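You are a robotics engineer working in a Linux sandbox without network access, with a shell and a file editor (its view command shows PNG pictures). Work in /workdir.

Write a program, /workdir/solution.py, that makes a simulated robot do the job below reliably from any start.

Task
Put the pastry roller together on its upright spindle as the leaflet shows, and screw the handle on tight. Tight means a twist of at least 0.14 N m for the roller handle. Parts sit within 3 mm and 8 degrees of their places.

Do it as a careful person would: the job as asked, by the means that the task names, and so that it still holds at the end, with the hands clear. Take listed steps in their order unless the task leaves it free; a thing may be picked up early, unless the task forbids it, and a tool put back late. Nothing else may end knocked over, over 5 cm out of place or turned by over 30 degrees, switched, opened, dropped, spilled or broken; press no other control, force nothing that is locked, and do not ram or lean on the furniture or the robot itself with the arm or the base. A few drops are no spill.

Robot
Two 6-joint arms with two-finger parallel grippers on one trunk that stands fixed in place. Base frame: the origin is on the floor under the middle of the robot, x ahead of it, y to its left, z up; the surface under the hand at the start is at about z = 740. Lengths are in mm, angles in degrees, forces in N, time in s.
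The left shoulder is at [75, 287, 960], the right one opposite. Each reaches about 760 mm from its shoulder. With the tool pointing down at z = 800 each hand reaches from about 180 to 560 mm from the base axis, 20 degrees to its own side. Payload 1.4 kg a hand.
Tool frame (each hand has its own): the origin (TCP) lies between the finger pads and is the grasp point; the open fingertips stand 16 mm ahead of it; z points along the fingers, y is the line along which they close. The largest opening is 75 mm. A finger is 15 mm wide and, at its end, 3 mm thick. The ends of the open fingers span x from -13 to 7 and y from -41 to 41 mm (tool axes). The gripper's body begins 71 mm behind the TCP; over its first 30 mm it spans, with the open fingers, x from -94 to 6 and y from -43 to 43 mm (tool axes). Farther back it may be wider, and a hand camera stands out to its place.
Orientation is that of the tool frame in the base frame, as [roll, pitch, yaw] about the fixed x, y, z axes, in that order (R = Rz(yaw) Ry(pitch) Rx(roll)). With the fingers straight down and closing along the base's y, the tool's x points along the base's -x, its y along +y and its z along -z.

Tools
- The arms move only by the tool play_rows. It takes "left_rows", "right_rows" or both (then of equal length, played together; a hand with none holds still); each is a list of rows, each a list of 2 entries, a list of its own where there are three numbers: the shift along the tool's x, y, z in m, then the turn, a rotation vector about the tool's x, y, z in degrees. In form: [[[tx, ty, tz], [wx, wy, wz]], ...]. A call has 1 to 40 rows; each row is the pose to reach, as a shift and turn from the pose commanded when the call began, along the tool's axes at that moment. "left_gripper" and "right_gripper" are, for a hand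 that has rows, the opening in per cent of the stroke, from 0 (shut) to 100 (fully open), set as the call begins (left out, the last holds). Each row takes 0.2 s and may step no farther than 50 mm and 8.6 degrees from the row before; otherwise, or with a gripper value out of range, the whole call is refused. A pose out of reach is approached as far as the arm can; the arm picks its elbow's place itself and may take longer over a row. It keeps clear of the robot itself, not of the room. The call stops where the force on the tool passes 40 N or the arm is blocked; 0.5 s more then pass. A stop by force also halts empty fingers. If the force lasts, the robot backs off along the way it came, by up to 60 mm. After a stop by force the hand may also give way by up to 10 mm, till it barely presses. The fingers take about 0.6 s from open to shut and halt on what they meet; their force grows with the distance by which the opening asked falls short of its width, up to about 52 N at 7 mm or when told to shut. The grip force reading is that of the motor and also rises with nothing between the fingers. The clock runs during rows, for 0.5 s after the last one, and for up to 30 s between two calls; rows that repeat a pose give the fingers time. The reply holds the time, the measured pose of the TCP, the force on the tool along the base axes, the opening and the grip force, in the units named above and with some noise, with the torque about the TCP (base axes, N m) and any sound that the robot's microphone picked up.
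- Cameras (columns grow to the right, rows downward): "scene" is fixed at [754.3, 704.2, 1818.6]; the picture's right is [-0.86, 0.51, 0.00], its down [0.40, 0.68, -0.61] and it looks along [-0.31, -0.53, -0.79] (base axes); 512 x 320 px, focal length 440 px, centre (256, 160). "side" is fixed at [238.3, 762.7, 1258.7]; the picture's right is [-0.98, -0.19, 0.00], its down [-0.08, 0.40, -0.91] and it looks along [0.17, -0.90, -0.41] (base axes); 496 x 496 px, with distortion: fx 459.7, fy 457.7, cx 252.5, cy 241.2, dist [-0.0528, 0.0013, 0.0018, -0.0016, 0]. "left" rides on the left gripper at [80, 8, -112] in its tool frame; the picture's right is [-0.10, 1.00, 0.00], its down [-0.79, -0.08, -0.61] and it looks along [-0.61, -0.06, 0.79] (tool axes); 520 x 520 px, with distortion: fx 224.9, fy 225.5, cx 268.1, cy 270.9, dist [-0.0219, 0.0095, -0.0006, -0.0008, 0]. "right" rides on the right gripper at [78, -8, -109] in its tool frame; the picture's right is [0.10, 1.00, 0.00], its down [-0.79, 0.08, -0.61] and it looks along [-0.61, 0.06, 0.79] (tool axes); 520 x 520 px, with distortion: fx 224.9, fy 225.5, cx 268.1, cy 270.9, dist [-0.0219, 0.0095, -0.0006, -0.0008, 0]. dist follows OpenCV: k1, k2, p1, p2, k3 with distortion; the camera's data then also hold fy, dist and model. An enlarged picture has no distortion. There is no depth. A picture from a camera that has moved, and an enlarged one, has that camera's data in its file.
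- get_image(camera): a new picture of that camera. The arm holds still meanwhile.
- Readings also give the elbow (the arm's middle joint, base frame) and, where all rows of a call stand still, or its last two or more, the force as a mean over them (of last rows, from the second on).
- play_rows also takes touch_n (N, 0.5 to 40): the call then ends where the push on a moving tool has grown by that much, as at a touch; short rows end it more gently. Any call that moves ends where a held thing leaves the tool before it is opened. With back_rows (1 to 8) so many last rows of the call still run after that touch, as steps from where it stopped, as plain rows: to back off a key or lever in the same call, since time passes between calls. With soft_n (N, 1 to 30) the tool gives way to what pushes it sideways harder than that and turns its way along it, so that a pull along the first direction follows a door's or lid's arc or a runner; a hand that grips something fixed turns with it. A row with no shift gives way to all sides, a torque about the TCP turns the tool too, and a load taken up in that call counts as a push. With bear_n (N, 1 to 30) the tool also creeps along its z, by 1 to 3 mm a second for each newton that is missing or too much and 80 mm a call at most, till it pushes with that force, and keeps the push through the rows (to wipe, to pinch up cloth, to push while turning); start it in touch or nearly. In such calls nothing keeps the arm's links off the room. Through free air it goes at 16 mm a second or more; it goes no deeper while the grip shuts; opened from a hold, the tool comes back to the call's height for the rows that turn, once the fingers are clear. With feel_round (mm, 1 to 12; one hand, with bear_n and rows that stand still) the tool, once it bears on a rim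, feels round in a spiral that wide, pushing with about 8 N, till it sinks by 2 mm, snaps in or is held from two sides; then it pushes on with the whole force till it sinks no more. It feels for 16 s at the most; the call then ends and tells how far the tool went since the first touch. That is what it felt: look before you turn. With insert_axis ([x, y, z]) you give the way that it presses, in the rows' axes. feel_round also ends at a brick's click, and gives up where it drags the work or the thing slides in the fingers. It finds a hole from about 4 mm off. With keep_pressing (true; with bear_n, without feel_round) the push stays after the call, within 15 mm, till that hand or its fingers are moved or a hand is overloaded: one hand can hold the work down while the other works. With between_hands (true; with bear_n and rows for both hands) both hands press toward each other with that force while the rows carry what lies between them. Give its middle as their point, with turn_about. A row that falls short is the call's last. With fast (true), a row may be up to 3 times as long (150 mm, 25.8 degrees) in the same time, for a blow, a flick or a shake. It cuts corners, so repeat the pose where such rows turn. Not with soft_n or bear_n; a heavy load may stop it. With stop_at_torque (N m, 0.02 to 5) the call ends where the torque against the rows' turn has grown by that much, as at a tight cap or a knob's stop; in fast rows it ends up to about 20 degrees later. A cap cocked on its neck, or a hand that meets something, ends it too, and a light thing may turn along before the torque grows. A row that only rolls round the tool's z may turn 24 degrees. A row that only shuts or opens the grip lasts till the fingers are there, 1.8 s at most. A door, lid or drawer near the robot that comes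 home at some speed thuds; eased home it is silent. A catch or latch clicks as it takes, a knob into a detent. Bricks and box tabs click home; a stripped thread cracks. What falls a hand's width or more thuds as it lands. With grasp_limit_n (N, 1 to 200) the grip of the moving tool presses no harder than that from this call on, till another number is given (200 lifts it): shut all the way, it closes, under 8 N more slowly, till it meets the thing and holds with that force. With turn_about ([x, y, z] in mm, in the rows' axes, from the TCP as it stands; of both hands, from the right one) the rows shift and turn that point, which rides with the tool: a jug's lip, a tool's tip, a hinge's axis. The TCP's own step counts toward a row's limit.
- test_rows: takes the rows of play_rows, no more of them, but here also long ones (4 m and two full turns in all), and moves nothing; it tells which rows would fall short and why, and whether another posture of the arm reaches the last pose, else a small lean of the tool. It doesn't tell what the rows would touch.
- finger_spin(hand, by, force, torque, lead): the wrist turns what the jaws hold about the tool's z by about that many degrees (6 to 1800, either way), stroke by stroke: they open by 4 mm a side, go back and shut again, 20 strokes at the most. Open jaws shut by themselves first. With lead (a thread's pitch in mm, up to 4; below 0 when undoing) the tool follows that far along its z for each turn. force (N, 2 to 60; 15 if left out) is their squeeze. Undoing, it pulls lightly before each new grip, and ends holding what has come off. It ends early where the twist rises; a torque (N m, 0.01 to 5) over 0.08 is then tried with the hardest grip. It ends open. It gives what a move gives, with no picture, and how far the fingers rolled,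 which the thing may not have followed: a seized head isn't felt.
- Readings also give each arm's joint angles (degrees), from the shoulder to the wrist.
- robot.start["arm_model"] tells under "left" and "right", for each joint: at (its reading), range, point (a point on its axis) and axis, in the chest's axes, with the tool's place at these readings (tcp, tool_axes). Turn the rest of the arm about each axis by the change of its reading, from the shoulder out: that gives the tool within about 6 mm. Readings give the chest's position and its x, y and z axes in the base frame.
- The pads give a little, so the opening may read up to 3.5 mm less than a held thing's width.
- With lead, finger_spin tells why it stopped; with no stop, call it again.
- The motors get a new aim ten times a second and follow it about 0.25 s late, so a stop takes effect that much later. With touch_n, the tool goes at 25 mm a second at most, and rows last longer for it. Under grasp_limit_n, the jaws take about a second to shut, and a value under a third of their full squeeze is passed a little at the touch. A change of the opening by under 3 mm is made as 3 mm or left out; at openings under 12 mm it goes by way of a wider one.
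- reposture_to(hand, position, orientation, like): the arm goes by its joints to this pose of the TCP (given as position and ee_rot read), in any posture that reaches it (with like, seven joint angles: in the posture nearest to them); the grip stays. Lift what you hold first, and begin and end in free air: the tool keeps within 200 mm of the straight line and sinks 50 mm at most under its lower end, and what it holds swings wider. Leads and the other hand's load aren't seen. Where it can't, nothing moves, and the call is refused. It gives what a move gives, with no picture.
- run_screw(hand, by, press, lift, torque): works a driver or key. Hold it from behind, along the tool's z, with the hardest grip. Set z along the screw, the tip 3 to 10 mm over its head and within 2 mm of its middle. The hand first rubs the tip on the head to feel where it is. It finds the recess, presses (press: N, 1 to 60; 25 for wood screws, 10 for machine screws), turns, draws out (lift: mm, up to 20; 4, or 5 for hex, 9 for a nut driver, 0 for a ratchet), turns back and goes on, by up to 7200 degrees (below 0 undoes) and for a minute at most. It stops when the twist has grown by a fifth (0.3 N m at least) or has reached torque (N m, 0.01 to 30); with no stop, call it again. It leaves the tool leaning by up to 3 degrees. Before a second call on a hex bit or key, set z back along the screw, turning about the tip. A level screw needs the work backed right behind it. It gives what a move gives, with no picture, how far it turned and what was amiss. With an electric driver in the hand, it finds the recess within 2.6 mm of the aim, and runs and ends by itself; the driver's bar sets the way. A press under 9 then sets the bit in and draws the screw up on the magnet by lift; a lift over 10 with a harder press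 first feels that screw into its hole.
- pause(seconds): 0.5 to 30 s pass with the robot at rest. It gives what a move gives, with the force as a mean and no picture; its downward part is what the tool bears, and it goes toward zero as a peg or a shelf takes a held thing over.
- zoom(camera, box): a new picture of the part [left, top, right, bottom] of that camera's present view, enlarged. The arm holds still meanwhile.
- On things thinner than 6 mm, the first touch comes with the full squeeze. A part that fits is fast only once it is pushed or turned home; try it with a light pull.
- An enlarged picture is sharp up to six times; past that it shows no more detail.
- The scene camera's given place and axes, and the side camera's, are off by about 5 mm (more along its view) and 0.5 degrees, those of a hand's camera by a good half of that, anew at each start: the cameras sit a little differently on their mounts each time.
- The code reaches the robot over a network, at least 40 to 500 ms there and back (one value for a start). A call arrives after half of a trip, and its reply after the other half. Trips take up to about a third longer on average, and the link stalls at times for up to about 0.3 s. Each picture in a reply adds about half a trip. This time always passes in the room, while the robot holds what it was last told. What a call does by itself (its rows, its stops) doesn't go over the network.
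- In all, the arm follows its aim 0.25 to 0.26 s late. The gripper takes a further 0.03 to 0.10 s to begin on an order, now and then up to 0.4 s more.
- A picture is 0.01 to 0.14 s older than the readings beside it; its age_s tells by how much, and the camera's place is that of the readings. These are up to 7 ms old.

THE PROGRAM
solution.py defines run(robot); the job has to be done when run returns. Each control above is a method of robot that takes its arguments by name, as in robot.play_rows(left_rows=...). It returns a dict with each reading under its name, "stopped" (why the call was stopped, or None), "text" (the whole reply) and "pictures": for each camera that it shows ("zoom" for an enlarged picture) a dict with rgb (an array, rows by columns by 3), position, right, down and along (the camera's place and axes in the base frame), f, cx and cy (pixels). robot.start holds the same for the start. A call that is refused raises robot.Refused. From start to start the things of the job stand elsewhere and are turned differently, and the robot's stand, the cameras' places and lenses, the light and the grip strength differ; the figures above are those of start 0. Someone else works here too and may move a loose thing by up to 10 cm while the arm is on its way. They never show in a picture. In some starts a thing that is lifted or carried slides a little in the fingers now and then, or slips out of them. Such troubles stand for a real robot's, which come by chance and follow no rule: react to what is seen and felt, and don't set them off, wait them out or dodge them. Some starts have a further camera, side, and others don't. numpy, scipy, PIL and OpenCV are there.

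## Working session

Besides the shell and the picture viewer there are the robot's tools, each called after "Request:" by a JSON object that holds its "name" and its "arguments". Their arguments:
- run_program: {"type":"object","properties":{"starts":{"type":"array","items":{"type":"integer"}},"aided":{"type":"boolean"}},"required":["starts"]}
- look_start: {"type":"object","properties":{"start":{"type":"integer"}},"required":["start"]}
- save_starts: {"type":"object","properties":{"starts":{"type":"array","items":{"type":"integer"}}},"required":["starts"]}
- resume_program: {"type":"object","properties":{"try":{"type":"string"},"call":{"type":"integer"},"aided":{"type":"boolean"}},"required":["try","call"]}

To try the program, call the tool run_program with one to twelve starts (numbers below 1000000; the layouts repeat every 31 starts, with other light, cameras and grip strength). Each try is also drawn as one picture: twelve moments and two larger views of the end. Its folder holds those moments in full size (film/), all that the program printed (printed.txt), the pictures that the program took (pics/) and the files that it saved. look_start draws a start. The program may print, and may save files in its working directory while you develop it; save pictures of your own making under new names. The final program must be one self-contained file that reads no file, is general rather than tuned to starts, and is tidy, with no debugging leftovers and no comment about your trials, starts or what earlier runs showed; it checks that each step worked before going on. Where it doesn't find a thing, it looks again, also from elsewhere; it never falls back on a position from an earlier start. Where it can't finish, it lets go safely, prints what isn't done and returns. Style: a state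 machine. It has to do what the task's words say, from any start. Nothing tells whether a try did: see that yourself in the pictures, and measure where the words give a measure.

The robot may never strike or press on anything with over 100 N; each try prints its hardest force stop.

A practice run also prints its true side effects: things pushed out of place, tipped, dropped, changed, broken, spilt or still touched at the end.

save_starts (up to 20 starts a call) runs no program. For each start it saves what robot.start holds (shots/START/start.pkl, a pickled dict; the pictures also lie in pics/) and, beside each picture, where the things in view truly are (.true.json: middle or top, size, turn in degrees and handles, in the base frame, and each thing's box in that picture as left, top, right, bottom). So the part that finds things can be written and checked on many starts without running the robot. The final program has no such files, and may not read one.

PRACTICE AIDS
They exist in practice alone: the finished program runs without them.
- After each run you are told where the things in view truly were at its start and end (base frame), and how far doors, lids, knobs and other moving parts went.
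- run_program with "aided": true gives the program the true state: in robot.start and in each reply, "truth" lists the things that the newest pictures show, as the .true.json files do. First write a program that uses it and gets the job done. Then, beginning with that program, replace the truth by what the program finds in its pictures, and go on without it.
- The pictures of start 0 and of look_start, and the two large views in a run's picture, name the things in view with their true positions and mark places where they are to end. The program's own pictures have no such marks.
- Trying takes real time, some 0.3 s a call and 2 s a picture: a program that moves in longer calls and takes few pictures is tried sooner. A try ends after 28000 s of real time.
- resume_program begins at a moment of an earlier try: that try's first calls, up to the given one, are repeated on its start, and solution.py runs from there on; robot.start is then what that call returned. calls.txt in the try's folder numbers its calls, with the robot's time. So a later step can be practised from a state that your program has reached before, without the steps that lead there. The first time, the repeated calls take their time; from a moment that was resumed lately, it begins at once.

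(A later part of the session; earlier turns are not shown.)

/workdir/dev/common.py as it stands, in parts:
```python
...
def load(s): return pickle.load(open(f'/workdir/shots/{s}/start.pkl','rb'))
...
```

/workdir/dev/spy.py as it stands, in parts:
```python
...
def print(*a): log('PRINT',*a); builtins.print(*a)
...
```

Request:
{"name": "run_program", "arguments": {"starts": [2184,2205,2250,2284,2322,2350,2382,2416,2424,2465,2504,2512]}}

```text
start 2184: the program ran to its end; ended at 1050 s after 736 calls; force stops 0; side effects: none; picture: runs/034_start2184/film.png
truly, at the start (base frame, mm): crimping wheel middle [532.0, 90.0, 746.0], turned 72.0 degrees; long spacer middle [496.0, 10.0, 749.0], turned 161.0 degrees; spiked wheel middle [387.0, -116.0, 746.0], turned -166.0 degrees; short spacer middle [639.0, -270.0, 745.0], turned -35.0 degrees; spiked wheel middle [405.0, -20.0, 746.0], turned -115.0 degrees; short spacer middle [671.0, -399.0, 745.0], turned 65.0 degrees; spiked wheel middle [578.0, -23.0, 746.0], turned -28.0 degrees; long spacer middle [515.0, -244.0, 749.0], turned 172.0 degrees; crimping wheel middle [388.0, -308.0, 746.0], turned 29.0 degrees; end collar middle [693.0, -1.0, 744.0], turned -85.0 degrees; roller handle middle [540.0, -362.0, 754.0], turned 5.0 degrees; short card divider middle [506.0, 313.0, 766.0], turned -2.0 degrees; roller spindle middle [527.0, -127.0, 853.0], turned -92.0 degrees; short card divider middle [505.0, 277.0, 766.0], turned -2.0 degrees; short card divider middle [503.0, 241.0, 766.0], turned -2.0 degrees; divider stand middle [504.0, 259.0, 750.0], turned -92.0 degrees
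truly, at the end (base frame, mm): crimping wheel middle [528.0, -127.0, 932.0], turned 54.0 degrees; long spacer middle [528.0, -127.0, 917.0], turned 147.0 degrees; spiked wheel middle [528.0, -127.0, 859.0], turned -176.0 degrees; short spacer middle [527.0, -127.0, 870.0], turned -17.0 degrees; spiked wheel middle [527.0, -127.0, 881.0], turned -134.0 degrees; short spacer middle [528.0, -127.0, 891.0], turned 95.0 degrees; spiked wheel middle [528.0, -127.0, 902.0], turned -33.0 degrees; long spacer middle [527.0, -127.0, 844.0], turned -149.0 degrees; crimping wheel middle [527.0, -127.0, 829.0], turned 46.0 degrees; end collar middle [528.0, -127.0, 943.0], turned -115.0 degrees; roller handle middle [527.0, -127.0, 987.0], turned -131.0 degrees; short card divider middle [506.0, 313.0, 766.0], turned -2.0 degrees; short card divider middle [505.0, 277.0, 766.0], turned -2.0 degrees; short card divider middle [503.0, 241.0, 766.0], turned -2.0 degrees; long card divider middle [501.0, 205.0, 766.0], turned -2.0 degrees; divider stand middle [504.0, 259.0, 750.0], turned -92.0 degrees
The roller is assembled and its handle is tight.

start 2205: the program ran to its end; ended at 1366 s after 720 calls; force stops 0; side effects: none; picture: runs/034_start2205/film.png
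truly, at the start (base frame, mm): crimping wheel middle [446.0, 52.0, 746.0], turned 66.0 degrees; long spacer middle [560.0, -114.0, 749.0], turned -88.0 degrees; spiked wheel middle [535.0, 223.0, 746.0], turned -15.0 degrees; short spacer middle [530.0, -185.0, 745.0], turned 153.0 degrees; spiked wheel middle [628.0, 276.0, 746.0], turned -167.0 degrees; short spacer middle [623.0, 16.0, 745.0], turned -22.0 degrees; spiked wheel middle [459.0, 186.0, 746.0], turned -6.0 degrees; long spacer middle [350.0, 19.0, 749.0], turned -43.0 degrees; crimping wheel middle [577.0, 135.0, 746.0], turned -162.0 degrees; end collar middle [376.0, 95.0, 744.0], turned -42.0 degrees; roller handle middle [397.0, -167.0, 754.0], turned 33.0 degrees; long card divider middle [492.0, 353.0, 766.0], turned 1.0 degrees; short card divider middle [491.0, 389.0, 766.0], turned 1.0 degrees; short card divider middle [490.0, 425.0, 766.0], turned 1.0 degrees; divider stand middle [491.0, 407.0, 750.0], turned -89.0 degrees; roller spindle middle [540.0, 23.0, 853.0], turned -89.0 degrees
truly, at the end (base frame, mm): crimping wheel middle [540.0, 23.0, 829.0], turned 67.0 degrees; long spacer middle [541.0, 23.0, 917.0], turned -73.0 degrees; spiked wheel middle [540.0, 23.0, 881.0], turned -39.0 degrees; short spacer middle [540.0, 23.0, 870.0], turned 177.0 degrees; spiked wheel middle [541.0, 23.0, 902.0], turned 164.0 degrees; short spacer middle [541.0, 23.0, 891.0], turned -80.0 degrees; spiked wheel middle [540.0, 23.0, 859.0], turned -21.0 degrees; long spacer middle [540.0, 23.0, 844.0], turned -21.0 degrees; crimping wheel middle [541.0, 23.0, 932.0], turned -178.0 degrees; end collar middle [541.0, 23.0, 943.0], turned -15.0 degrees; roller handle middle [540.0, 23.0, 987.0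], turned -114.0 degrees; long card divider middle [492.0, 353.0, 766.0], turned 1.0 degrees; short card divider middle [491.0, 389.0, 766.0], turned 1.0 degrees; short card divider middle [490.0, 425.0, 766.0], turned 1.0 degrees; divider stand middle [491.0, 407.0, 750.0], turned -89.0 degrees; short card divider middle [489.0, 461.0, 766.0], turned 1.0 degrees
Setback: the fingers stand 0.0 mm apart and hold no roller handle.
The roller is assembled and its handle is tight.

start 2250: the program ran to its end; ended at 1187 s after 862 calls; force stops 1, the hardest at 40 N; side effects: none; picture: runs/034_start2250/film.png
truly, at the start (base frame, mm): crimping wheel middle [371.0, 180.0, 746.0], turned -158.0 degrees; long spacer middle [461.0, -201.0, 749.0], turned 123.0 degrees; spiked wheel middle [598.0, -115.0, 746.0], turned 11.0 degrees; short spacer middle [454.0, -63.0, 745.0], turned 42.0 degrees; spiked wheel middle [714.0, 202.0, 746.0], turned 113.0 degrees; short spacer middle [624.0, -227.0, 745.0], turned 141.0 degrees; spiked wheel middle [418.0, 288.0, 746.0], turned 94.0 degrees; long spacer middle [470.0, -280.0, 749.0], turned 145.0 degrees; crimping wheel middle [525.0, 253.0, 746.0], turned -23.0 degrees; end collar middle [461.0, 140.0, 744.0], turned 86.0 degrees; roller handle middle [509.0, 158.0, 754.0], turned -89.0 degrees; long card divider middle [510.0, 366.0, 766.0], turned -4.0 degrees; short card divider middle [512.0, 402.0, 766.0], turned -4.0 degrees; roller spindle middle [526.0, 33.0, 853.0], turned -94.0 degrees; short card divider middle [515.0, 438.0, 766.0], turned -4.0 degrees; divider stand middle [514.0, 420.0, 750.0], turned -94.0 degrees
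truly, at the end (base frame, mm): crimping wheel middle [526.0, 33.0, 932.0], turned -150.0 degrees; long spacer middle [526.0, 33.0, 917.0], turned 142.0 degrees; spiked wheel middle [526.0, 33.0, 881.0], turned 22.0 degrees; short spacer middle [526.0, 33.0, 870.0], turned 53.0 degrees; spiked wheel middle [526.0, 33.0, 902.0], turned 89.0 degrees; short spacer middle [527.0, 33.0, 891.0], turned 171.0 degrees; spiked wheel middle [526.0, 33.0, 859.0], turned 31.0 degrees; long spacer middle [526.0, 33.0, 844.0], turned 175.0 degrees; crimping wheel middle [526.0, 33.0, 829.0], turned -37.0 degrees; end collar middle [526.0, 33.0, 943.0], turned 68.0 degrees; roller handle middle [526.0, 33.0, 987.0], turned 140.0 degrees; long card divider middle [510.0, 366.0, 766.0], turned -4.0 degrees; short card divider middle [512.0, 402.0, 766.0], turned -4.0 degrees; short card divider middle [515.0, 438.0, 766.0], turned -4.0 degrees
Setback: the short spacer does not show where it was seen.
The roller is assembled and its handle is tight.

start 2284: the program ran to its end; ended at 999 s after 685 calls; force stops 0; side effects: none; picture: runs/034_start2284/film.png
truly, at the start (base frame, mm): crimping wheel middle [428.0, -67.0, 746.0], turned 0.0 degrees; long spacer middle [671.0, -48.0, 749.0], turned -118.0 degrees; spiked wheel middle [374.0, 172.0, 746.0], turned -101.0 degrees; short spacer middle [692.0, -248.0, 745.0], turned -17.0 degrees; spiked wheel middle [406.0, 83.0, 746.0], turned -43.0 degrees; short spacer middle [529.0, -329.0, 745.0], turned 42.0 degrees; spiked wheel middle [545.0, 67.0, 746.0], turned 4.0 degrees; long spacer middle [413.0, 5.0, 749.0], turned 112.0 degrees; crimping wheel middle [449.0, -218.0, 746.0], turned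 -66.0 degrees; end collar middle [353.0, -252.0, 744.0], turned -133.0 degrees; roller handle middle [605.0, -169.0, 754.0], turned -17.0 degrees; short card divider middle [468.0, 354.0, 766.0], turned 3.0 degrees; short card divider middle [470.0, 318.0, 766.0], turned 3.0 degrees; mooncake tin middle [475.0, 566.0, 761.0], turned -87.0 degrees; short card divider middle [472.0, 282.0, 766.0], turned 3.0 degrees; divider stand middle [471.0, 300.0, 750.0], turned -87.0 degrees
truly, at the end (base frame, mm): crimping wheel middle [534.0, -81.0, 932.0], turned -14.0 degrees; long spacer middle [534.0, -81.0, 917.0], turned -154.0 degrees; spiked wheel middle [534.0, -81.0, 881.0], turned -139.0 degrees; short spacer middle [534.0, -81.0, 891.0], turned -3.0 degrees; spiked wheel middle [534.0, -82.0, 859.0], turned -72.0 degrees; short spacer middle [534.0, -81.0, 870.0], turned 63.0 degrees; spiked wheel middle [534.0, -82.0, 902.0], turned -14.0 degrees; long spacer middle [534.0, -82.0, 844.0], turned 75.0 degrees; crimping wheel middle [534.0, -81.0, 829.0], turned -52.0 degrees; end collar middle [534.0, -81.0, 943.0], turned -55.0 degrees; roller handle middle [534.0, -82.0, 987.0], turned -158.0 degrees; short card divider middle [470.0, 318.0, 766.0], turned 3.0 degrees; short card divider middle [468.0, 354.0, 766.0], turned 3.0 degrees; short card divider middle [472.0, 282.0, 766.0], turned 3.0 degrees; long card divider middle [474.0, 246.0, 766.0], turned 3.0 degrees; divider stand middle [471.0, 300.0, 750.0], turned -87.0 degrees
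The roller is assembled and its handle is tight.

start 2322: the program ran to its end; ended at 975 s after 582 calls; force stops 0; side effects: none; picture: runs/034_start2322/film.png
truly, at the start (base frame, mm): crimping wheel middle [464.0, -247.0, 746.0], turned 31.0 degrees; long spacer middle [463.0, -329.0, 749.0], turned -85.0 degrees; spiked wheel middle [567.0, 84.0, 746.0], turned -165.0 degrees; short spacer middle [349.0, -62.0, 745.0], turned 41.0 degrees; spiked wheel middle [650.0, -58.0, 746.0], turned -81.0 degrees; short spacer middle [359.0, -282.0, 745.0], turned -169.0 degrees; spiked wheel middle [393.0, 23.0, 746.0], turned 86.0 degrees; long spacer middle [406.0, -38.0, 749.0], turned -15.0 degrees; crimping wheel middle [674.0, -143.0, 746.0], turned 58.0 degrees; end collar middle [471.0, 3.0, 744.0], turned 83.0 degrees; roller handle middle [529.0, -397.0, 754.0], turned 0.0 degrees; short card divider middle [489.0, 307.0, 766.0], turned 1.0 degrees; short card divider middle [488.0, 343.0, 766.0], turned 1.0 degrees; short card divider middle [490.0, 271.0, 766.0], turned 1.0 degrees; long card divider middle [490.0, 235.0, 766.0], turned 1.0 degrees; divider stand middle [489.0, 289.0, 750.0], turned -89.0 degrees
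truly, at the end (base frame, mm): crimping wheel middle [537.0, -95.0, 829.0], turned 39.0 degrees; long spacer middle [537.0, -95.0, 844.0], turned -65.0 degrees; spiked wheel middle [537.0, -95.0, 881.0], turned 180.0 degrees; short spacer middle [537.0, -95.0, 870.0], turned -17.0 degrees; spiked wheel middle [537.0, -95.0, 902.0], turned -102.0 degrees; short spacer middle [537.0, -95.0, 891.0], turned -80.0 degrees; spiked wheel middle [537.0, -95.0, 859.0], turned 57.0 degrees; long spacer middle [537.0, -95.0, 917.0], turned -15.0 degrees; crimping wheel middle [537.0, -95.0, 932.0], turned 71.0 degrees; end collar middle [537.0, -95.0, 943.0], turned 72.0 degrees; roller handle middle [537.0, -95.0, 987.0], turned -127.0 degrees; short card divider middle [489.0, 307.0, 766.0], turned 1.0 degrees; short card divider middle [488.0, 343.0, 766.0], turned 1.0 degrees; short card divider middle [490.0, 271.0, 766.0], turned 1.0 degrees; long card divider middle [490.0, 235.0, 766.0], turned 1.0 degrees; divider stand middle [489.0, 289.0, 750.0], turned -89.0 degrees
Setback: the fingers stand 0.0 mm apart and hold no roller handle.
The roller is assembled and its handle is tight.

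start 2350: the program ran to its end; ended at 1286 s after 706 calls; force stops 0; side effects: none; picture: runs/034_start2350/film.png
truly, at the start (base frame, mm): crimping wheel middle [548.0, 114.0, 746.0], turned 73.0 degrees; long spacer middle [518.0, 9.0, 749.0], turned 149.0 degrees; spiked wheel middle [414.0, 70.0, 746.0], turned -152.0 degrees; short spacer middle [462.0, -187.0, 745.0], turned -38.0 degrees; spiked wheel middle [221.0, 145.0, 746.0], turned -57.0 degrees; short spacer middle [306.0, -300.0, 745.0], turned -15.0 degrees; spiked wheel middle [401.0, 206.0, 746.0], turned 36.0 degrees; long spacer middle [275.0, 79.0, 749.0], turned -93.0 degrees; crimping wheel middle [287.0, -140.0, 746.0], turned 32.0 degrees; end collar middle [246.0, -289.0, 744.0], turned -142.0 degrees; roller handle middle [291.0, -37.0, 754.0], turned -51.0 degrees; roller spindle middle [386.0, -44.0, 853.0], turned -92.0 degrees; long card divider middle [357.0, 288.0, 766.0], turned -2.0 degrees; short card divider middle [358.0, 324.0, 766.0], turned -2.0 degrees; short card divider middle [359.0, 360.0, 766.0], turned -2.0 degrees; divider stand middle [358.0, 342.0, 750.0], turned -92.0 degrees
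truly, at the end (base frame, mm): crimping wheel middle [387.0, -44.0, 932.0], turned 44.0 degrees; long spacer middle [386.0, -44.0, 917.0], turned 129.0 degrees; spiked wheel middle [386.0, -44.0, 881.0], turned -169.0 degrees; short spacer middle [386.0, -44.0, 870.0], turned -18.0 degrees; spiked wheel middle [387.0, -44.0, 902.0], turned 170.0 degrees; short spacer middle [387.0, -44.0, 891.0], turned 69.0 degrees; spiked wheel middle [386.0, -44.0, 859.0], turned 2.0 degrees; long spacer middle [386.0, -44.0, 844.0], turned -118.0 degrees; crimping wheel middle [387.0, -44.0, 829.0], turned 45.0 degrees; end collar middle [387.0, -44.0, 943.0], turned -28.0 degrees; roller handle middle [386.0, -44.0, 987.0], turned 114.0 degrees; short card divider middle [358.0, 324.0, 766.0], turned -2.0 degrees; long card divider middle [357.0, 288.0, 766.0], turned -2.0 degrees; short card divider middle [359.0, 360.0, 766.0], turned -2.0 degrees; short card divider middle [360.0, 396.0, 766.0], turned -2.0 degrees; divider stand middle [358.0, 342.0, 750.0], turned -92.0 degrees
The roller is assembled and its handle is tight.

start 2382: the program ran to its end; ended at 1616 s after 982 calls; force stops 14, the hardest at 50 N; side effects: roller spindle tipped; picture: runs/034_start2382/film.png
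truly, at the start (base frame, mm): crimping wheel middle [227.0, 33.0, 746.0], turned -27.0 degrees; long spacer middle [555.0, -173.0, 749.0], turned 73.0 degrees; spiked wheel middle [520.0, 190.0, 746.0], turned -149.0 degrees; short spacer middle [302.0, 33.0, 745.0], turned 105.0 degrees; spiked wheel middle [524.0, 55.0, 746.0], turned -44.0 degrees; short spacer middle [459.0, -198.0, 745.0], turned 139.0 degrees; spiked wheel middle [319.0, 288.0, 746.0], turned 162.0 degrees; long spacer middle [290.0, -166.0, 749.0], turned 155.0 degrees; crimping wheel middle [389.0, 180.0, 746.0], turned 96.0 degrees; end collar middle [286.0, -44.0, 744.0], turned 166.0 degrees; roller handle middle [327.0, -246.0, 754.0], turned 33.0 degrees; roller spindle middle [398.0, 22.0, 853.0], turned -93.0 degrees; long card divider middle [375.0, 354.0, 766.0], turned -3.0 degrees; short card divider middle [377.0, 390.0, 766.0], turned -3.0 degrees; short card divider middle [379.0, 426.0, 766.0], turned -3.0 degrees; divider stand middle [378.0, 408.0, 750.0], turned -93.0 degrees
truly, at the end (base frame, mm): crimping wheel middle [446.0, 233.0, 765.0], turned 83.0 degrees; long spacer middle [358.0, 243.0, 764.0], turned -97.0 degrees; spiked wheel middle [373.0, 241.0, 765.0], turned -97.0 degrees; short spacer middle [405.0, 237.0, 765.0], turned -98.0 degrees; spiked wheel middle [394.0, 238.0, 766.0], turned 83.0 degrees; short spacer middle [383.0, 240.0, 765.0], turned -97.0 degrees; spiked wheel middle [416.0, 236.0, 766.0], turned 84.0 degrees; long spacer middle [431.0, 234.0, 765.0], turned -97.0 degrees; crimping wheel middle [343.0, 245.0, 765.0], turned -97.0 degrees; end collar middle [456.0, 231.0, 765.0], turned -97.0 degrees; roller handle middle [504.0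, 225.0, 765.0], turned 83.0 degrees; roller spindle middle [366.0, 242.0, 765.0], turned -95.0 degrees; long card divider middle [375.0, 354.0, 766.0], turned -3.0 degrees; short card divider middle [377.0, 390.0, 766.0], turned -3.0 degrees; short card divider middle [379.0, 426.0, 766.0], turned -3.0 degrees; divider stand middle [378.0, 408.0, 750.0], turned -93.0 degrees
readings are from after the stop); the commanded pose is now the measured one.
Setback: the right arm was held up: stopped in row 11 (right hand): the force on the tool passed its limit at 43 N (the readings are from after the stop); the commanded pose is now the measured one.
Setback: the right arm was held up: stopped in row 12 (right hand): the force on the tool passed its limit at 46 N (the readings are from after the stop); the commanded pose is now the measured one.
Setback: the right arm was held up: stopped in row 7 (right hand): the force on the tool passed its limit at 44 N (the readings are from after the stop); the commanded pose is now the measured one.
Setback: the right arm was held up: stopped in row 13 (right hand): the force on the tool passed its limit at 43 N (the readings are from after the stop); the commanded pose is now the measured one.
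Setback: the right arm was held up: stopped in row 11 (right hand): the force on the tool passed its limit at 44 N (the readings are from after the stop); the commanded pose is now the measured one.
Setback: the right arm was held up: stopped in row 11 (right hand): the force on the tool passed its limit at 43 N (the readings are from after the stop); the commanded pose is now the measured one.
Setback: the right arm was held up: stopped in row 16 (right hand): the force on the tool passed its limit at 50 N (the readings are from after the stop); the commanded pose is now the measured one.
Setback: the right arm was held up: stopped in row 16 (right hand): the force on the tool passed its limit at 47 N (the readings are from after the stop); the commanded pose is now the measured one.
Setback: the right arm was held up: stopped in row 16 (right hand): the arm was blocked; the commanded pose is now the measured one.
Setback: the right arm was held up: a pose was out of its reach.
Setback: the right arm was held up: a pose was out of its reach.
Setback: the roller handle did not come over the spindle's tip.
Setback: the roller handle did not come over the spindle's tip.
Setback: the roller handle did not come over the spindle's tip.
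Setback: the right arm was held up: a pose was out of its reach.
Setback: the left arm was held up: a pose was out of its reach.
Setback: the spindle's tip does not show.
Setback: the left arm was held up: a pose was out of its reach.
While drawing clear: the left arm was held up: a pose was out of its reach.
Not done: the roller handle is not on; the handle is not tight.

start 2416: the program ran to its end; ended at 1491 s after 856 calls; force stops 0; side effects: none; picture: runs/034_start2416/film.png
truly, at the start (base frame, mm): crimping wheel middle [224.0, 65.0, 746.0], turned -57.0 degrees; long spacer middle [371.0, -205.0, 749.0], turned 168.0 degrees; spiked wheel middle [301.0, 148.0, 746.0], turned 167.0 degrees; short spacer middle [530.0, -212.0, 745.0], turned -12.0 degrees; spiked wheel middle [458.0, 238.0, 746.0], turned -24.0 degrees; short spacer middle [505.0, 89.0, 745.0], turned 171.0 degrees; spiked wheel middle [274.0, -38.0, 746.0], turned 129.0 degrees; long spacer middle [354.0, -109.0, 749.0], turned -151.0 degrees; crimping wheel middle [196.0, 203.0, 746.0], turned 69.0 degrees; end collar middle [177.0, -168.0, 744.0], turned 162.0 degrees; roller handle middle [295.0, -207.0, 754.0], turned 118.0 degrees; roller spindle middle [375.0, -2.0, 853.0], turned -90.0 degrees; long card divider middle [335.0, 329.0, 766.0], turned 0.0 degrees; short card divider middle [335.0, 365.0, 766.0], turned 0.0 degrees; short card divider middle [335.0, 401.0, 766.0], turned 0.0 degrees; divider stand middle [335.0, 383.0, 750.0], turned -90.0 degrees
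truly, at the end (base frame, mm): crimping wheel middle [376.0, -2.0, 829.0], turned -85.0 degrees; long spacer middle [376.0, -1.0, 844.0], turned -177.0 degrees; spiked wheel middle [376.0, -1.0, 902.0], turned 138.0 degrees; short spacer middle [375.0, -1.0, 870.0], turned 10.0 degrees; spiked wheel middle [375.0, -1.0, 859.0], turned -62.0 degrees; short spacer middle [375.0, -2.0, 891.0], turned 144.0 degrees; spiked wheel middle [375.0, -1.0, 881.0], turned 141.0 degrees; long spacer middle [376.0, -1.0, 917.0], turned -135.0 degrees; crimping wheel middle [376.0, -1.0, 932.0], turned 97.0 degrees; end collar middle [376.0, -1.0, 943.0], turned 150.0 degrees; roller handle middle [375.0, -2.0, 987.0], turned -140.0 degrees; long card divider middle [335.0, 329.0, 766.0], turned 0.0 degrees; short card divider middle [335.0, 365.0, 766.0], turned 0.0 degrees; short card divider middle [335.0, 401.0, 766.0], turned 0.0 degrees; short card divider middle [335.0, 437.0, 766.0], turned 0.0 degrees; divider stand middle [335.0, 383.0, 750.0], turned -90.0 degrees
Setback: the fingers did not come down round the crimping wheel.
The roller is assembled and its handle is tight.

start 2424: the program ran to its end; ended at 1303 s after 705 calls; force stops 0; side effects: none; picture: runs/034_start2424/film.png
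truly, at the start (base frame, mm): crimping wheel middle [342.0, 56.0, 746.0], turned 103.0 degrees; long spacer middle [392.0, -239.0, 749.0], turned -173.0 degrees; spiked wheel middle [379.0, 198.0, 746.0], turned -168.0 degrees; short spacer middle [520.0, 114.0, 745.0], turned 104.0 degrees; spiked wheel middle [589.0, -214.0, 746.0], turned -89.0 degrees; short spacer middle [436.0, -321.0, 745.0], turned -32.0 degrees; spiked wheel middle [337.0, -51.0, 746.0], turned 13.0 degrees; long spacer middle [652.0, -206.0, 749.0], turned -152.0 degrees; crimping wheel middle [393.0, -140.0, 746.0], turned 78.0 degrees; end collar middle [564.0, -31.0, 744.0], turned -94.0 degrees; roller handle middle [626.0, -117.0, 754.0], turned 59.0 degrees; roller spindle middle [470.0, -64.0, 853.0], turned -88.0 degrees; long card divider middle [420.0, 266.0, 766.0], turned 2.0 degrees; short card divider middle [419.0, 302.0, 766.0], turned 2.0 degrees; short card divider middle [418.0, 337.0, 766.0], turned 2.0 degrees; divider stand middle [419.0, 320.0, 750.0], turned -88.0 degrees
truly, at the end (base frame, mm): crimping wheel middle [470.0, -64.0, 932.0], turned 75.0 degrees; long spacer middle [470.0, -64.0, 844.0], turned -155.0 degrees; spiked wheel middle [470.0, -64.0, 902.0], turned 161.0 degrees; short spacer middle [470.0, -64.0, 891.0], turned 89.0 degrees; spiked wheel middle [470.0, -64.0, 881.0], turned -75.0 degrees; short spacer middle [470.0, -64.0, 870.0], turned -3.0 degrees; spiked wheel middle [470.0, -64.0, 859.0], turned -5.0 degrees; long spacer middle [470.0, -64.0, 917.0], turned -134.0 degrees; crimping wheel middle [470.0, -64.0, 829.0], turned 77.0 degrees; end collar middle [470.0, -64.0, 943.0], turned -81.0 degrees; roller handle middle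 [470.0, -64.0, 987.0], turned -158.0 degrees; short card divider middle [419.0, 302.0, 766.0], turned 2.0 degrees; short card divider middle [418.0, 337.0, 766.0], turned 2.0 degrees; long card divider middle [420.0, 266.0, 766.0], turned 2.0 degrees; short card divider middle [417.0, 373.0, 766.0], turned 2.0 degrees; divider stand middle [419.0, 320.0, 750.0], turned -88.0 degrees
Setback: the long spacer does not show where it was seen.
The roller is assembled and its handle is tight.

start 2465: the program ran to its end; ended at 1122 s after 739 calls; force stops 0; side effects: none; picture: runs/034_start2465/film.png
truly, at the start (base frame, mm): crimping wheel middle [414.0, 37.0, 746.0], turned -178.0 degrees; long spacer middle [623.0, -194.0, 749.0], turned -126.0 degrees; spiked wheel middle [364.0, -90.0, 746.0], turned 27.0 degrees; short spacer middle [380.0, -162.0, 745.0], turned 33.0 degrees; spiked wheel middle [478.0, -269.0, 746.0], turned -143.0 degrees; short spacer middle [334.0, -281.0, 745.0], turned -102.0 degrees; spiked wheel middle [340.0, 118.0, 746.0], turned 146.0 degrees; long spacer middle [402.0, -266.0, 749.0], turned 30.0 degrees; crimping wheel middle [523.0, 57.0, 746.0], turned -17.0 degrees; end collar middle [586.0, -128.0, 744.0], turned -63.0 degrees; roller handle middle [530.0, -402.0, 754.0], turned 158.0 degrees; roller spindle middle [476.0, -90.0, 853.0], turned -89.0 degrees; long card divider middle [430.0, 240.0, 766.0], turned 1.0 degrees; short card divider middle [430.0, 276.0, 766.0], turned 1.0 degrees; divider stand middle [429.0, 294.0, 750.0], turned -89.0 degrees; short card divider middle [429.0, 312.0, 766.0], turned 1.0 degrees
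truly, at the end (base frame, mm): crimping wheel middle [476.0, -90.0, 829.0], turned 164.0 degrees; long spacer middle [476.0, -90.0, 917.0], turned -112.0 degrees; spiked wheel middle [476.0, -90.0, 881.0], turned 32.0 degrees; short spacer middle [476.0, -90.0, 870.0], turned 32.0 degrees; spiked wheel middle [476.0, -90.0, 859.0], turned -121.0 degrees; short spacer middle [476.0, -90.0, 891.0], turned -129.0 degrees; spiked wheel middle [476.0, -90.0, 902.0], turned 116.0 degrees; long spacer middle [476.0, -90.0, 844.0], turned 51.0 degrees; crimping wheel middle [476.0, -90.0, 932.0], turned -27.0 degrees; end collar middle [476.0, -90.0, 943.0], turned -57.0 degrees; roller handle middle [476.0, -90.0, 987.0], turned 177.0 degrees; short card divider middle [429.0, 312.0, 766.0], turned 1.0 degrees; short card divider middle [428.0, 348.0, 766.0], turned 1.0 degrees; short card divider middle [430.0, 276.0, 766.0], turned 1.0 degrees; long card divider middle [430.0, 240.0, 766.0], turned 1.0 degrees; divider stand middle [429.0, 294.0, 750.0], turned -89.0 degrees
Setback: the short spacer does not show where it was seen.
Setback: the handle does not show on the spindle.
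The roller is assembled and its handle is tight.

start 2504: the program ran to its end; ended at 1106 s after 778 calls; force stops 0; side effects: none; picture: runs/034_start2504/film.png
truly, at the start (base frame, mm): crimping wheel middle [495.0, -36.0, 746.0], turned -168.0 degrees; long spacer middle [468.0, -201.0, 749.0], turned -99.0 degrees; spiked wheel middle [327.0, -6.0, 746.0], turned -6.0 degrees; short spacer middle [554.0, -59.0, 745.0], turned -93.0 degrees; spiked wheel middle [505.0, -137.0, 746.0], turned -9.0 degrees; short spacer middle [510.0, 134.0, 745.0], turned 15.0 degrees; spiked wheel middle [335.0, 304.0, 746.0], turned -132.0 degrees; long spacer middle [614.0, -3.0, 749.0], turned 126.0 degrees; crimping wheel middle [415.0, -72.0, 746.0], turned 91.0 degrees; end collar middle [572.0, 68.0, 744.0], turned 101.0 degrees; roller handle middle [659.0, -140.0, 754.0], turned -52.0 degrees; roller spindle middle [459.0, 66.0, 853.0], turned -85.0 degrees; long card divider middle [388.0, 392.0, 766.0], turned 5.0 degrees; short card divider middle [385.0, 427.0, 766.0], turned 5.0 degrees; divider stand middle [383.0, 445.0, 750.0], turned -85.0 degrees; short card divider middle [381.0, 463.0, 766.0], turned 5.0 degrees
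truly, at the end (base frame, mm): crimping wheel middle [459.0, 66.0, 932.0], turned -160.0 degrees; long spacer middle [460.0, 66.0, 844.0], turned -68.0 degrees; spiked wheel middle [459.0, 66.0, 859.0], turned 14.0 degrees; short spacer middle [459.0, 66.0, 870.0], turned -100.0 degrees; spiked wheel middle [459.0, 66.0, 902.0], turned 18.0 degrees; short spacer middle [459.0, 66.0, 891.0], turned -33.0 degrees; spiked wheel middle [459.0, 66.0, 881.0], turned 163.0 degrees; long spacer middle [459.0, 66.0, 917.0], turned 148.0 degrees; crimping wheel middle [460.0, 66.0, 829.0], turned 109.0 degrees; end collar middle [459.0, 66.0, 943.0], turned 105.0 degrees; roller handle middle [460.0, 66.0, 987.0], turned -172.0 degrees; long card divider middle [388.0, 392.0, 766.0], turned 5.0 degrees; short card divider middle [385.0, 427.0, 766.0], turned 5.0 degrees; short card divider middle [381.0, 463.0, 766.0], turned 5.0 degrees; divider stand middle [383.0, 445.0, 750.0], turned -85.0 degrees; short card divider middle [378.0, 499.0, 766.0], turned 5.0 degrees
Setback: the spiked wheel does not show where it was seen.
Setback: the fingers stand 0.0 mm apart and hold no roller handle.
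The roller is assembled and its handle is tight.

start 2512: the program ran to its end; ended at 980 s after 590 calls; force stops 0; side effects: none; picture: runs/034_start2512/film.png
truly, at the start (base frame, mm): crimping wheel middle [401.0, 61.0, 746.0], turned 49.0 degrees; long spacer middle [551.0, 62.0, 749.0], turned 45.0 degrees; spiked wheel middle [357.0, 198.0, 746.0], turned 4.0 degrees; short spacer middle [289.0, -42.0, 745.0], turned 49.0 degrees; spiked wheel middle [579.0, -10.0, 746.0], turned 132.0 degrees; short spacer middle [536.0, -93.0, 745.0], turned -42.0 degrees; spiked wheel middle [452.0, 183.0, 746.0], turned 43.0 degrees; long spacer middle [292.0, 27.0, 749.0], turned -115.0 degrees; crimping wheel middle [312.0, 92.0, 746.0], turned 129.0 degrees; end collar middle [311.0, -344.0, 744.0], turned -80.0 degrees; roller handle middle [479.0, 65.0, 754.0], turned -26.0 degrees; roller spindle middle [464.0, -33.0, 853.0], turned -94.0 degrees; long card divider middle [445.0, 299.0, 766.0], turned -4.0 degrees; short card divider middle [447.0, 335.0, 766.0], turned -4.0 degrees; short card divider middle [449.0, 371.0, 766.0], turned -4.0 degrees; divider stand middle [448.0, 353.0, 750.0], turned -94.0 degrees
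truly, at the end (base frame, mm): crimping wheel middle [464.0, -33.0, 932.0], turned 27.0 degrees; long spacer middle [464.0, -33.0, 917.0], turned 4.0 degrees; spiked wheel middle [464.0, -33.0, 881.0], turned -21.0 degrees; short spacer middle [464.0, -33.0, 870.0], turned 33.0 degrees; spiked wheel middle [464.0, -33.0, 902.0], turned 118.0 degrees; short spacer middle [464.0, -33.0, 891.0], turned -48.0 degrees; spiked wheel middle [464.0, -33.0, 859.0], turned 16.0 degrees; long spacer middle [464.0, -33.0, 844.0], turned -130.0 degrees; crimping wheel middle [464.0, -33.0, 829.0], turned 104.0 degrees; end collar middle [464.0, -33.0, 943.0], turned -9.0 degrees; roller handle middle [464.0, -33.0, 987.0], turned 138.0 degrees; long card divider middle [445.0, 299.0, 766.0], turned -4.0 degrees; short card divider middle [447.0, 335.0, 766.0], turned -4.0 degrees; short card divider middle [449.0, 371.0, 766.0], turned -4.0 degrees; short card divider middle [451.0, 407.0, 766.0], turned -4.0 degrees; divider stand middle [448.0, 353.0, 750.0], turned -94.0 degrees
The roller is assembled and its handle is tight.
```

View /workdir/runs/034_start2382/film.png

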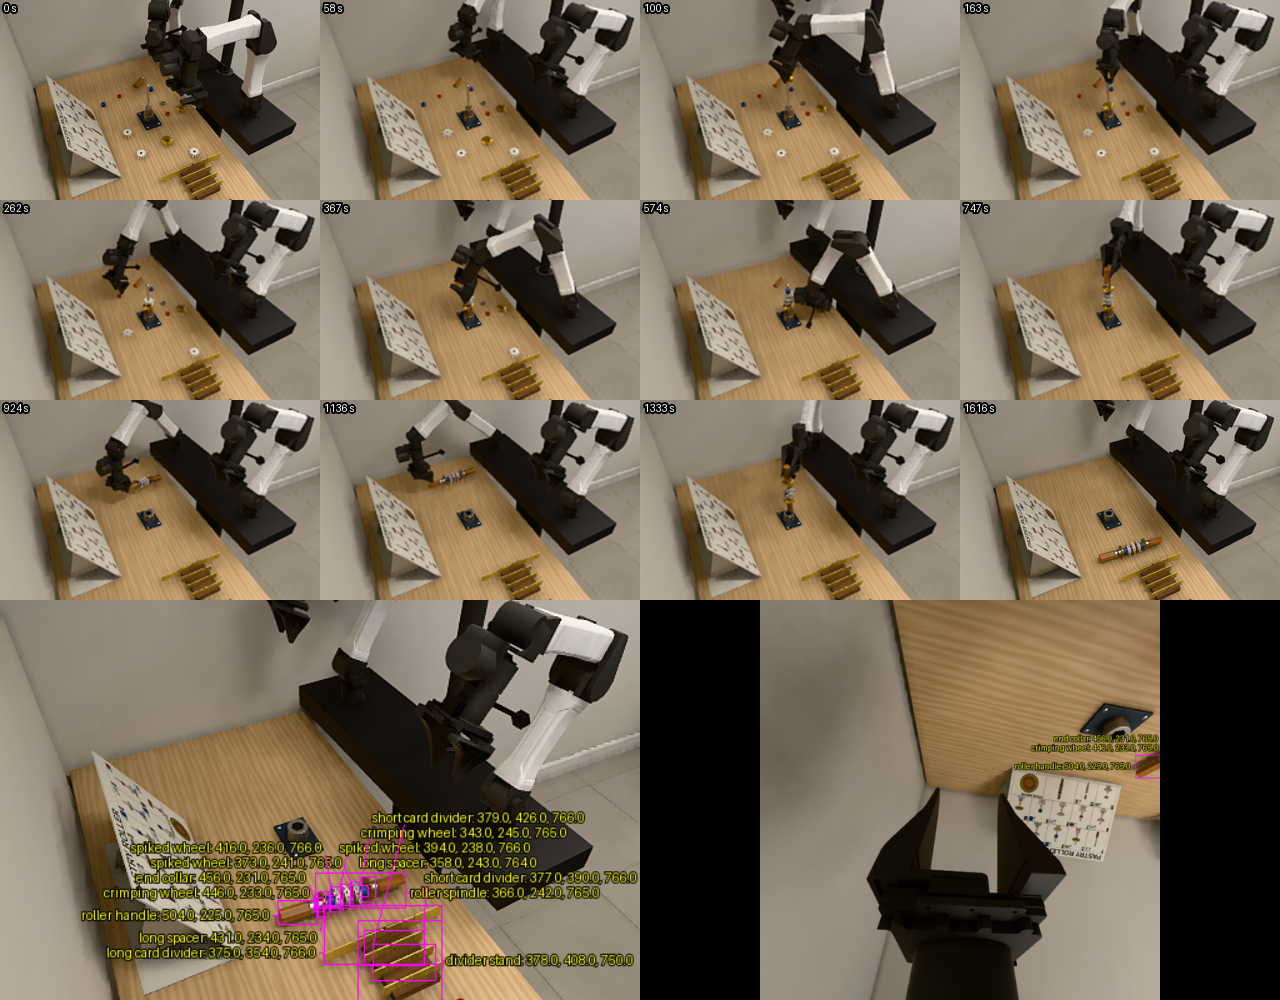

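```bash
cd /workdir/runs/034_start2382; cut -c1-170 printed.txt | head -12; ls film; ls pics | grep -v json | wc -l; ls pics | grep -v json | tr '\n' ' ' | cut -c1-2500; grep -n -i "stop" calls.txt | head
```

```text
Setback: the right arm was held up: a pose was out of its reach.
Setback: the right arm was held up: stopped in row 28 (right hand): the force on the tool passed its limit at 40 N (the readings are from after the stop); the commanded p
Setback: the right arm was held up: stopped in row 11 (right hand): the force on the tool passed its limit at 43 N (the readings are from after the stop); the commanded p
Setback: the right arm was held up: stopped in row 13 (right hand): the force on the tool passed its limit at 46 N (the readings are from after the stop); the commanded p
Setback: the right arm was held up: stopped in row 13 (right hand): the force on the tool passed its limit at 43 N (the readings are from after the stop); the commanded p
Setback: the right arm was held up: stopped in row 12 (right hand): the force on the tool passed its limit at 45 N (the readings are from after the stop); the commanded p
Setback: the right arm was held up: stopped in row 8 (right hand): the force on the tool passed its limit at 44 N (the readings are from after the stop); the commanded po
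Setback: the right arm was held up: stopped in row 11 (right hand): the force on the tool passed its limit at 43 N (the readings are from after the stop); the commanded p
Setback: the right arm was held up: stopped in row 12 (right hand): the force on the tool passed its limit at 46 N (the readings are from after the stop); the commanded p
Setback: the right arm was held up: stopped in row 7 (right hand): the force on the tool passed its limit at 44 N (the readings are from after the stop); the commanded po
Setback: the right arm was held up: stopped in row 13 (right hand): the force on the tool passed its limit at 43 N (the readings are from after the stop); the commanded p
Setback: the right arm was held up: stopped in row 11 (right hand): the force on the tool passed its limit at 44 N (the readings are from after the stop); the commanded p
00_0s.png
01_58s.png
02_100s.png
03_163s.png
04_262s.png
05_367s.png
06_574s.png
07_747s.png
08_924s.png
09_1136s.png
10_1333s.png
11_1616s.png
139
000_left.png 000_right.png 000_scene.png 000_side.png 008_scene.png 009_side.png 012_left.png 013_zoom.png 017_left.png 021_left.png 024_left.png 028_left.png 034_right.png 035_zoom.png 038_right.png 042_right.png 045_right.png 049_right.png 056_left.png 057_zoom.png 064_zoom.png 074_zoom.png 075_zoom.png 079_zoom.png 1005_left.png 1006_zoom.png 1017_zoom.png 102_zoom.png 1032_zoom.png 1033_zoom.png 110_right.png 111_zoom.png 125_zoom.png 135_zoom.png 136_zoom.png 140_zoom.png 155_zoom.png 162_left.png 163_zoom.png 171_zoom.png 178_zoom.png 194_zoom.png 200_right.png 201_zoom.png 215_zoom.png 222_zoom.png 241_zoom.png 248_left.png 249_zoom.png 263_zoom.png 269_zoom.png 287_zoom.png 293_right.png 298_right.png 299_zoom.png 306_zoom.png 313_zoom.png 324_zoom.png 335_zoom.png 341_left.png 342_zoom.png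 354_zoom.png 362_zoom.png 375_zoom.png 379_left.png 380_zoom.png 392_zoom.png 398_zoom.png 409_zoom.png 413_left.png 414_zoom.png 424_zoom.png 431_zoom.png 450_zoom.png 454_left.png 455_zoom.png 466_zoom.png 473_zoom.png 485_zoom.png 492_right.png 493_zoom.png 504_zoom.png 512_zoom.png 517_zoom.png 521_zoom.png 526_zoom.png 537_zoom.png 548_zoom.png 553_zoom.png 558_zoom.png 564_zoom.png 618_right.png 622_right.png 623_zoom.png 630_zoom.png 640_zoom.png 652_zoom.png 672_right.png 673_zoom.png 686_zoom.png 698_zoom.png 712_zoom.png 715_zoom.png 718_zoom.png 721_zoom.png 740_right.png 741_zoom.png 758_zoom.png 765_zoom.png 776_zoom.png 779_zoom.png 794_right.png 795_zoom.png 802_zoom.png 809_zoom.png 823_zoom.png 826_zoom.png 830_zoom.png 833_zoom.png 847_right.png 848_zoom.png 860_zoom.png 868_zoom.png 875_zoom.png 882_zoom.png 887_zoom.png 892_zoom.png 895_zoom.png 898_zoom.png 922_left.png 923_zoom.png 936_zoom.png 944_zoom.png 947_zoom.png 965_left.png 966_zoom.png 979_zoom.png 988_zoom.png 991_zoom.png 
```

```bash
cd /workdir/runs/034_start2382; python3 - <<'EOF'
import cv2,numpy as np,json
ns=[512,517,521,526,537,548,553,558,564]
ims=[]
for n in ns:
    im=cv2.resize(cv2.imread(f'pics/{n}_zoom.png'),(400,400),interpolation=cv2.INTER_AREA); cv2.putText(im,str(n),(5,22),0,0.7,(0,255,255),2); ims.append(im)
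    d=json.load(open(f'pics/{n}_zoom.json')); print(n,{k:d[k] for k in d if k in('position','f','age_s')})
cv2.imwrite('/tmp/m.png',np.vstack([np.hstack(ims[i:i+3]) for i in(0,3,6)]))
EOF
awk '$1>=500 && $1<=620' calls.txt | grep -v test_rows | awk '{printf "%s:%s:%s ",$1,$2,$4}'
```

```text
512 {'position': [308.2, -66.0, 972.9], 'f': 453.3, 'age_s': 0.033}
517 {'position': [310.6, -63.7, 959.1], 'f': 1161.8, 'age_s': 0.027}
521 {'position': [311.3, -62.9, 951.5], 'f': 793.2, 'age_s': 0.038}
526 {'position': [310.5, -63.4, 970.6], 'f': 432.0, 'age_s': 0.021}
537 {'position': [308.7, -65.4, 956.1], 'f': 1221.2, 'age_s': 0.035}
548 {'position': [309.6, -66.0, 950.2], 'f': 816.6, 'age_s': 0.027}
553 {'position': [302.7, -70.3, 975.4], 'f': 455.2, 'age_s': 0.044}
558 {'position': [308.5, -65.4, 958.9], 'f': 1213.7, 'age_s': 0.036}
564 {'position': [310.1, -64.9, 952.2], 'f': 824.9, 'age_s': 0.045}
500:734.3:play_rows 501:734.5:zoom 503:737.5:play_rows 505:741.6:play_rows 506:741.8:zoom 508:743.7:play_rows 510:746.1:play_rows 511:746.3:zoom 513:748.0:play_rows 515:750.6:play_rows 516:750.8:zoom 518:753.7:play_rows 520:758.6:play_rows 522:762.4:play_rows 524:766.1:play_rows 525:769.1:play_rows 526:775.7:play_rows 528:779.1:play_rows 530:782.9:play_rows 532:787.4:play_rows 534:791.0:play_rows 536:793.8:play_rows 538:797.1:play_rows 540:800.7:play_rows 542:803.3:play_rows 544:807.1:play_rows 546:810.5:play_rows 548:813.8:play_rows 550:818.3:play_rows 552:822.6:play_rows 554:826.9:play_rows 556:830.3:play_rows 558:833.7:play_rows 560:840.3:play_rows 561:842.4:play_rows 562:845.7:play_rows 563:847.8:play_rows 564:848.7:reposture_to 565:850.2:pause 567:853.0:play_rows 568:853.2:get_image 569:855.6:play_rows 571:859.0:play_rows 572:859.2:get_image 573:859.5:zoom 575:865.1:play_rows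 577:866.7:play_rows 579:869.6:play_rows 580:869.9:zoom 582:876.7:play_rows 584:878.2:play_rows 586:879.8:play_rows 588:882.9:play_rows 589:883.1:zoom 590:887.8:play_rows 592:891.3:play_rows 594:900.1:play_rows 596:903.9:play_rows 598:907.6:play_rows 600:911.2:play_rows 601:911.4:zoom 603:915.2:play_rows 604:917.1:play_rows 605:923.6:play_rows 606:924.8:reposture_to 607:926.3:pause 609:929.9:play_rows 611:933.2:play_rows 613:937.6:play_rows 614:939.7:play_rows 616:943.3:play_rows 617:945.3:play_rows 619:947.3:play_rows 620:947.5:get_image 
```

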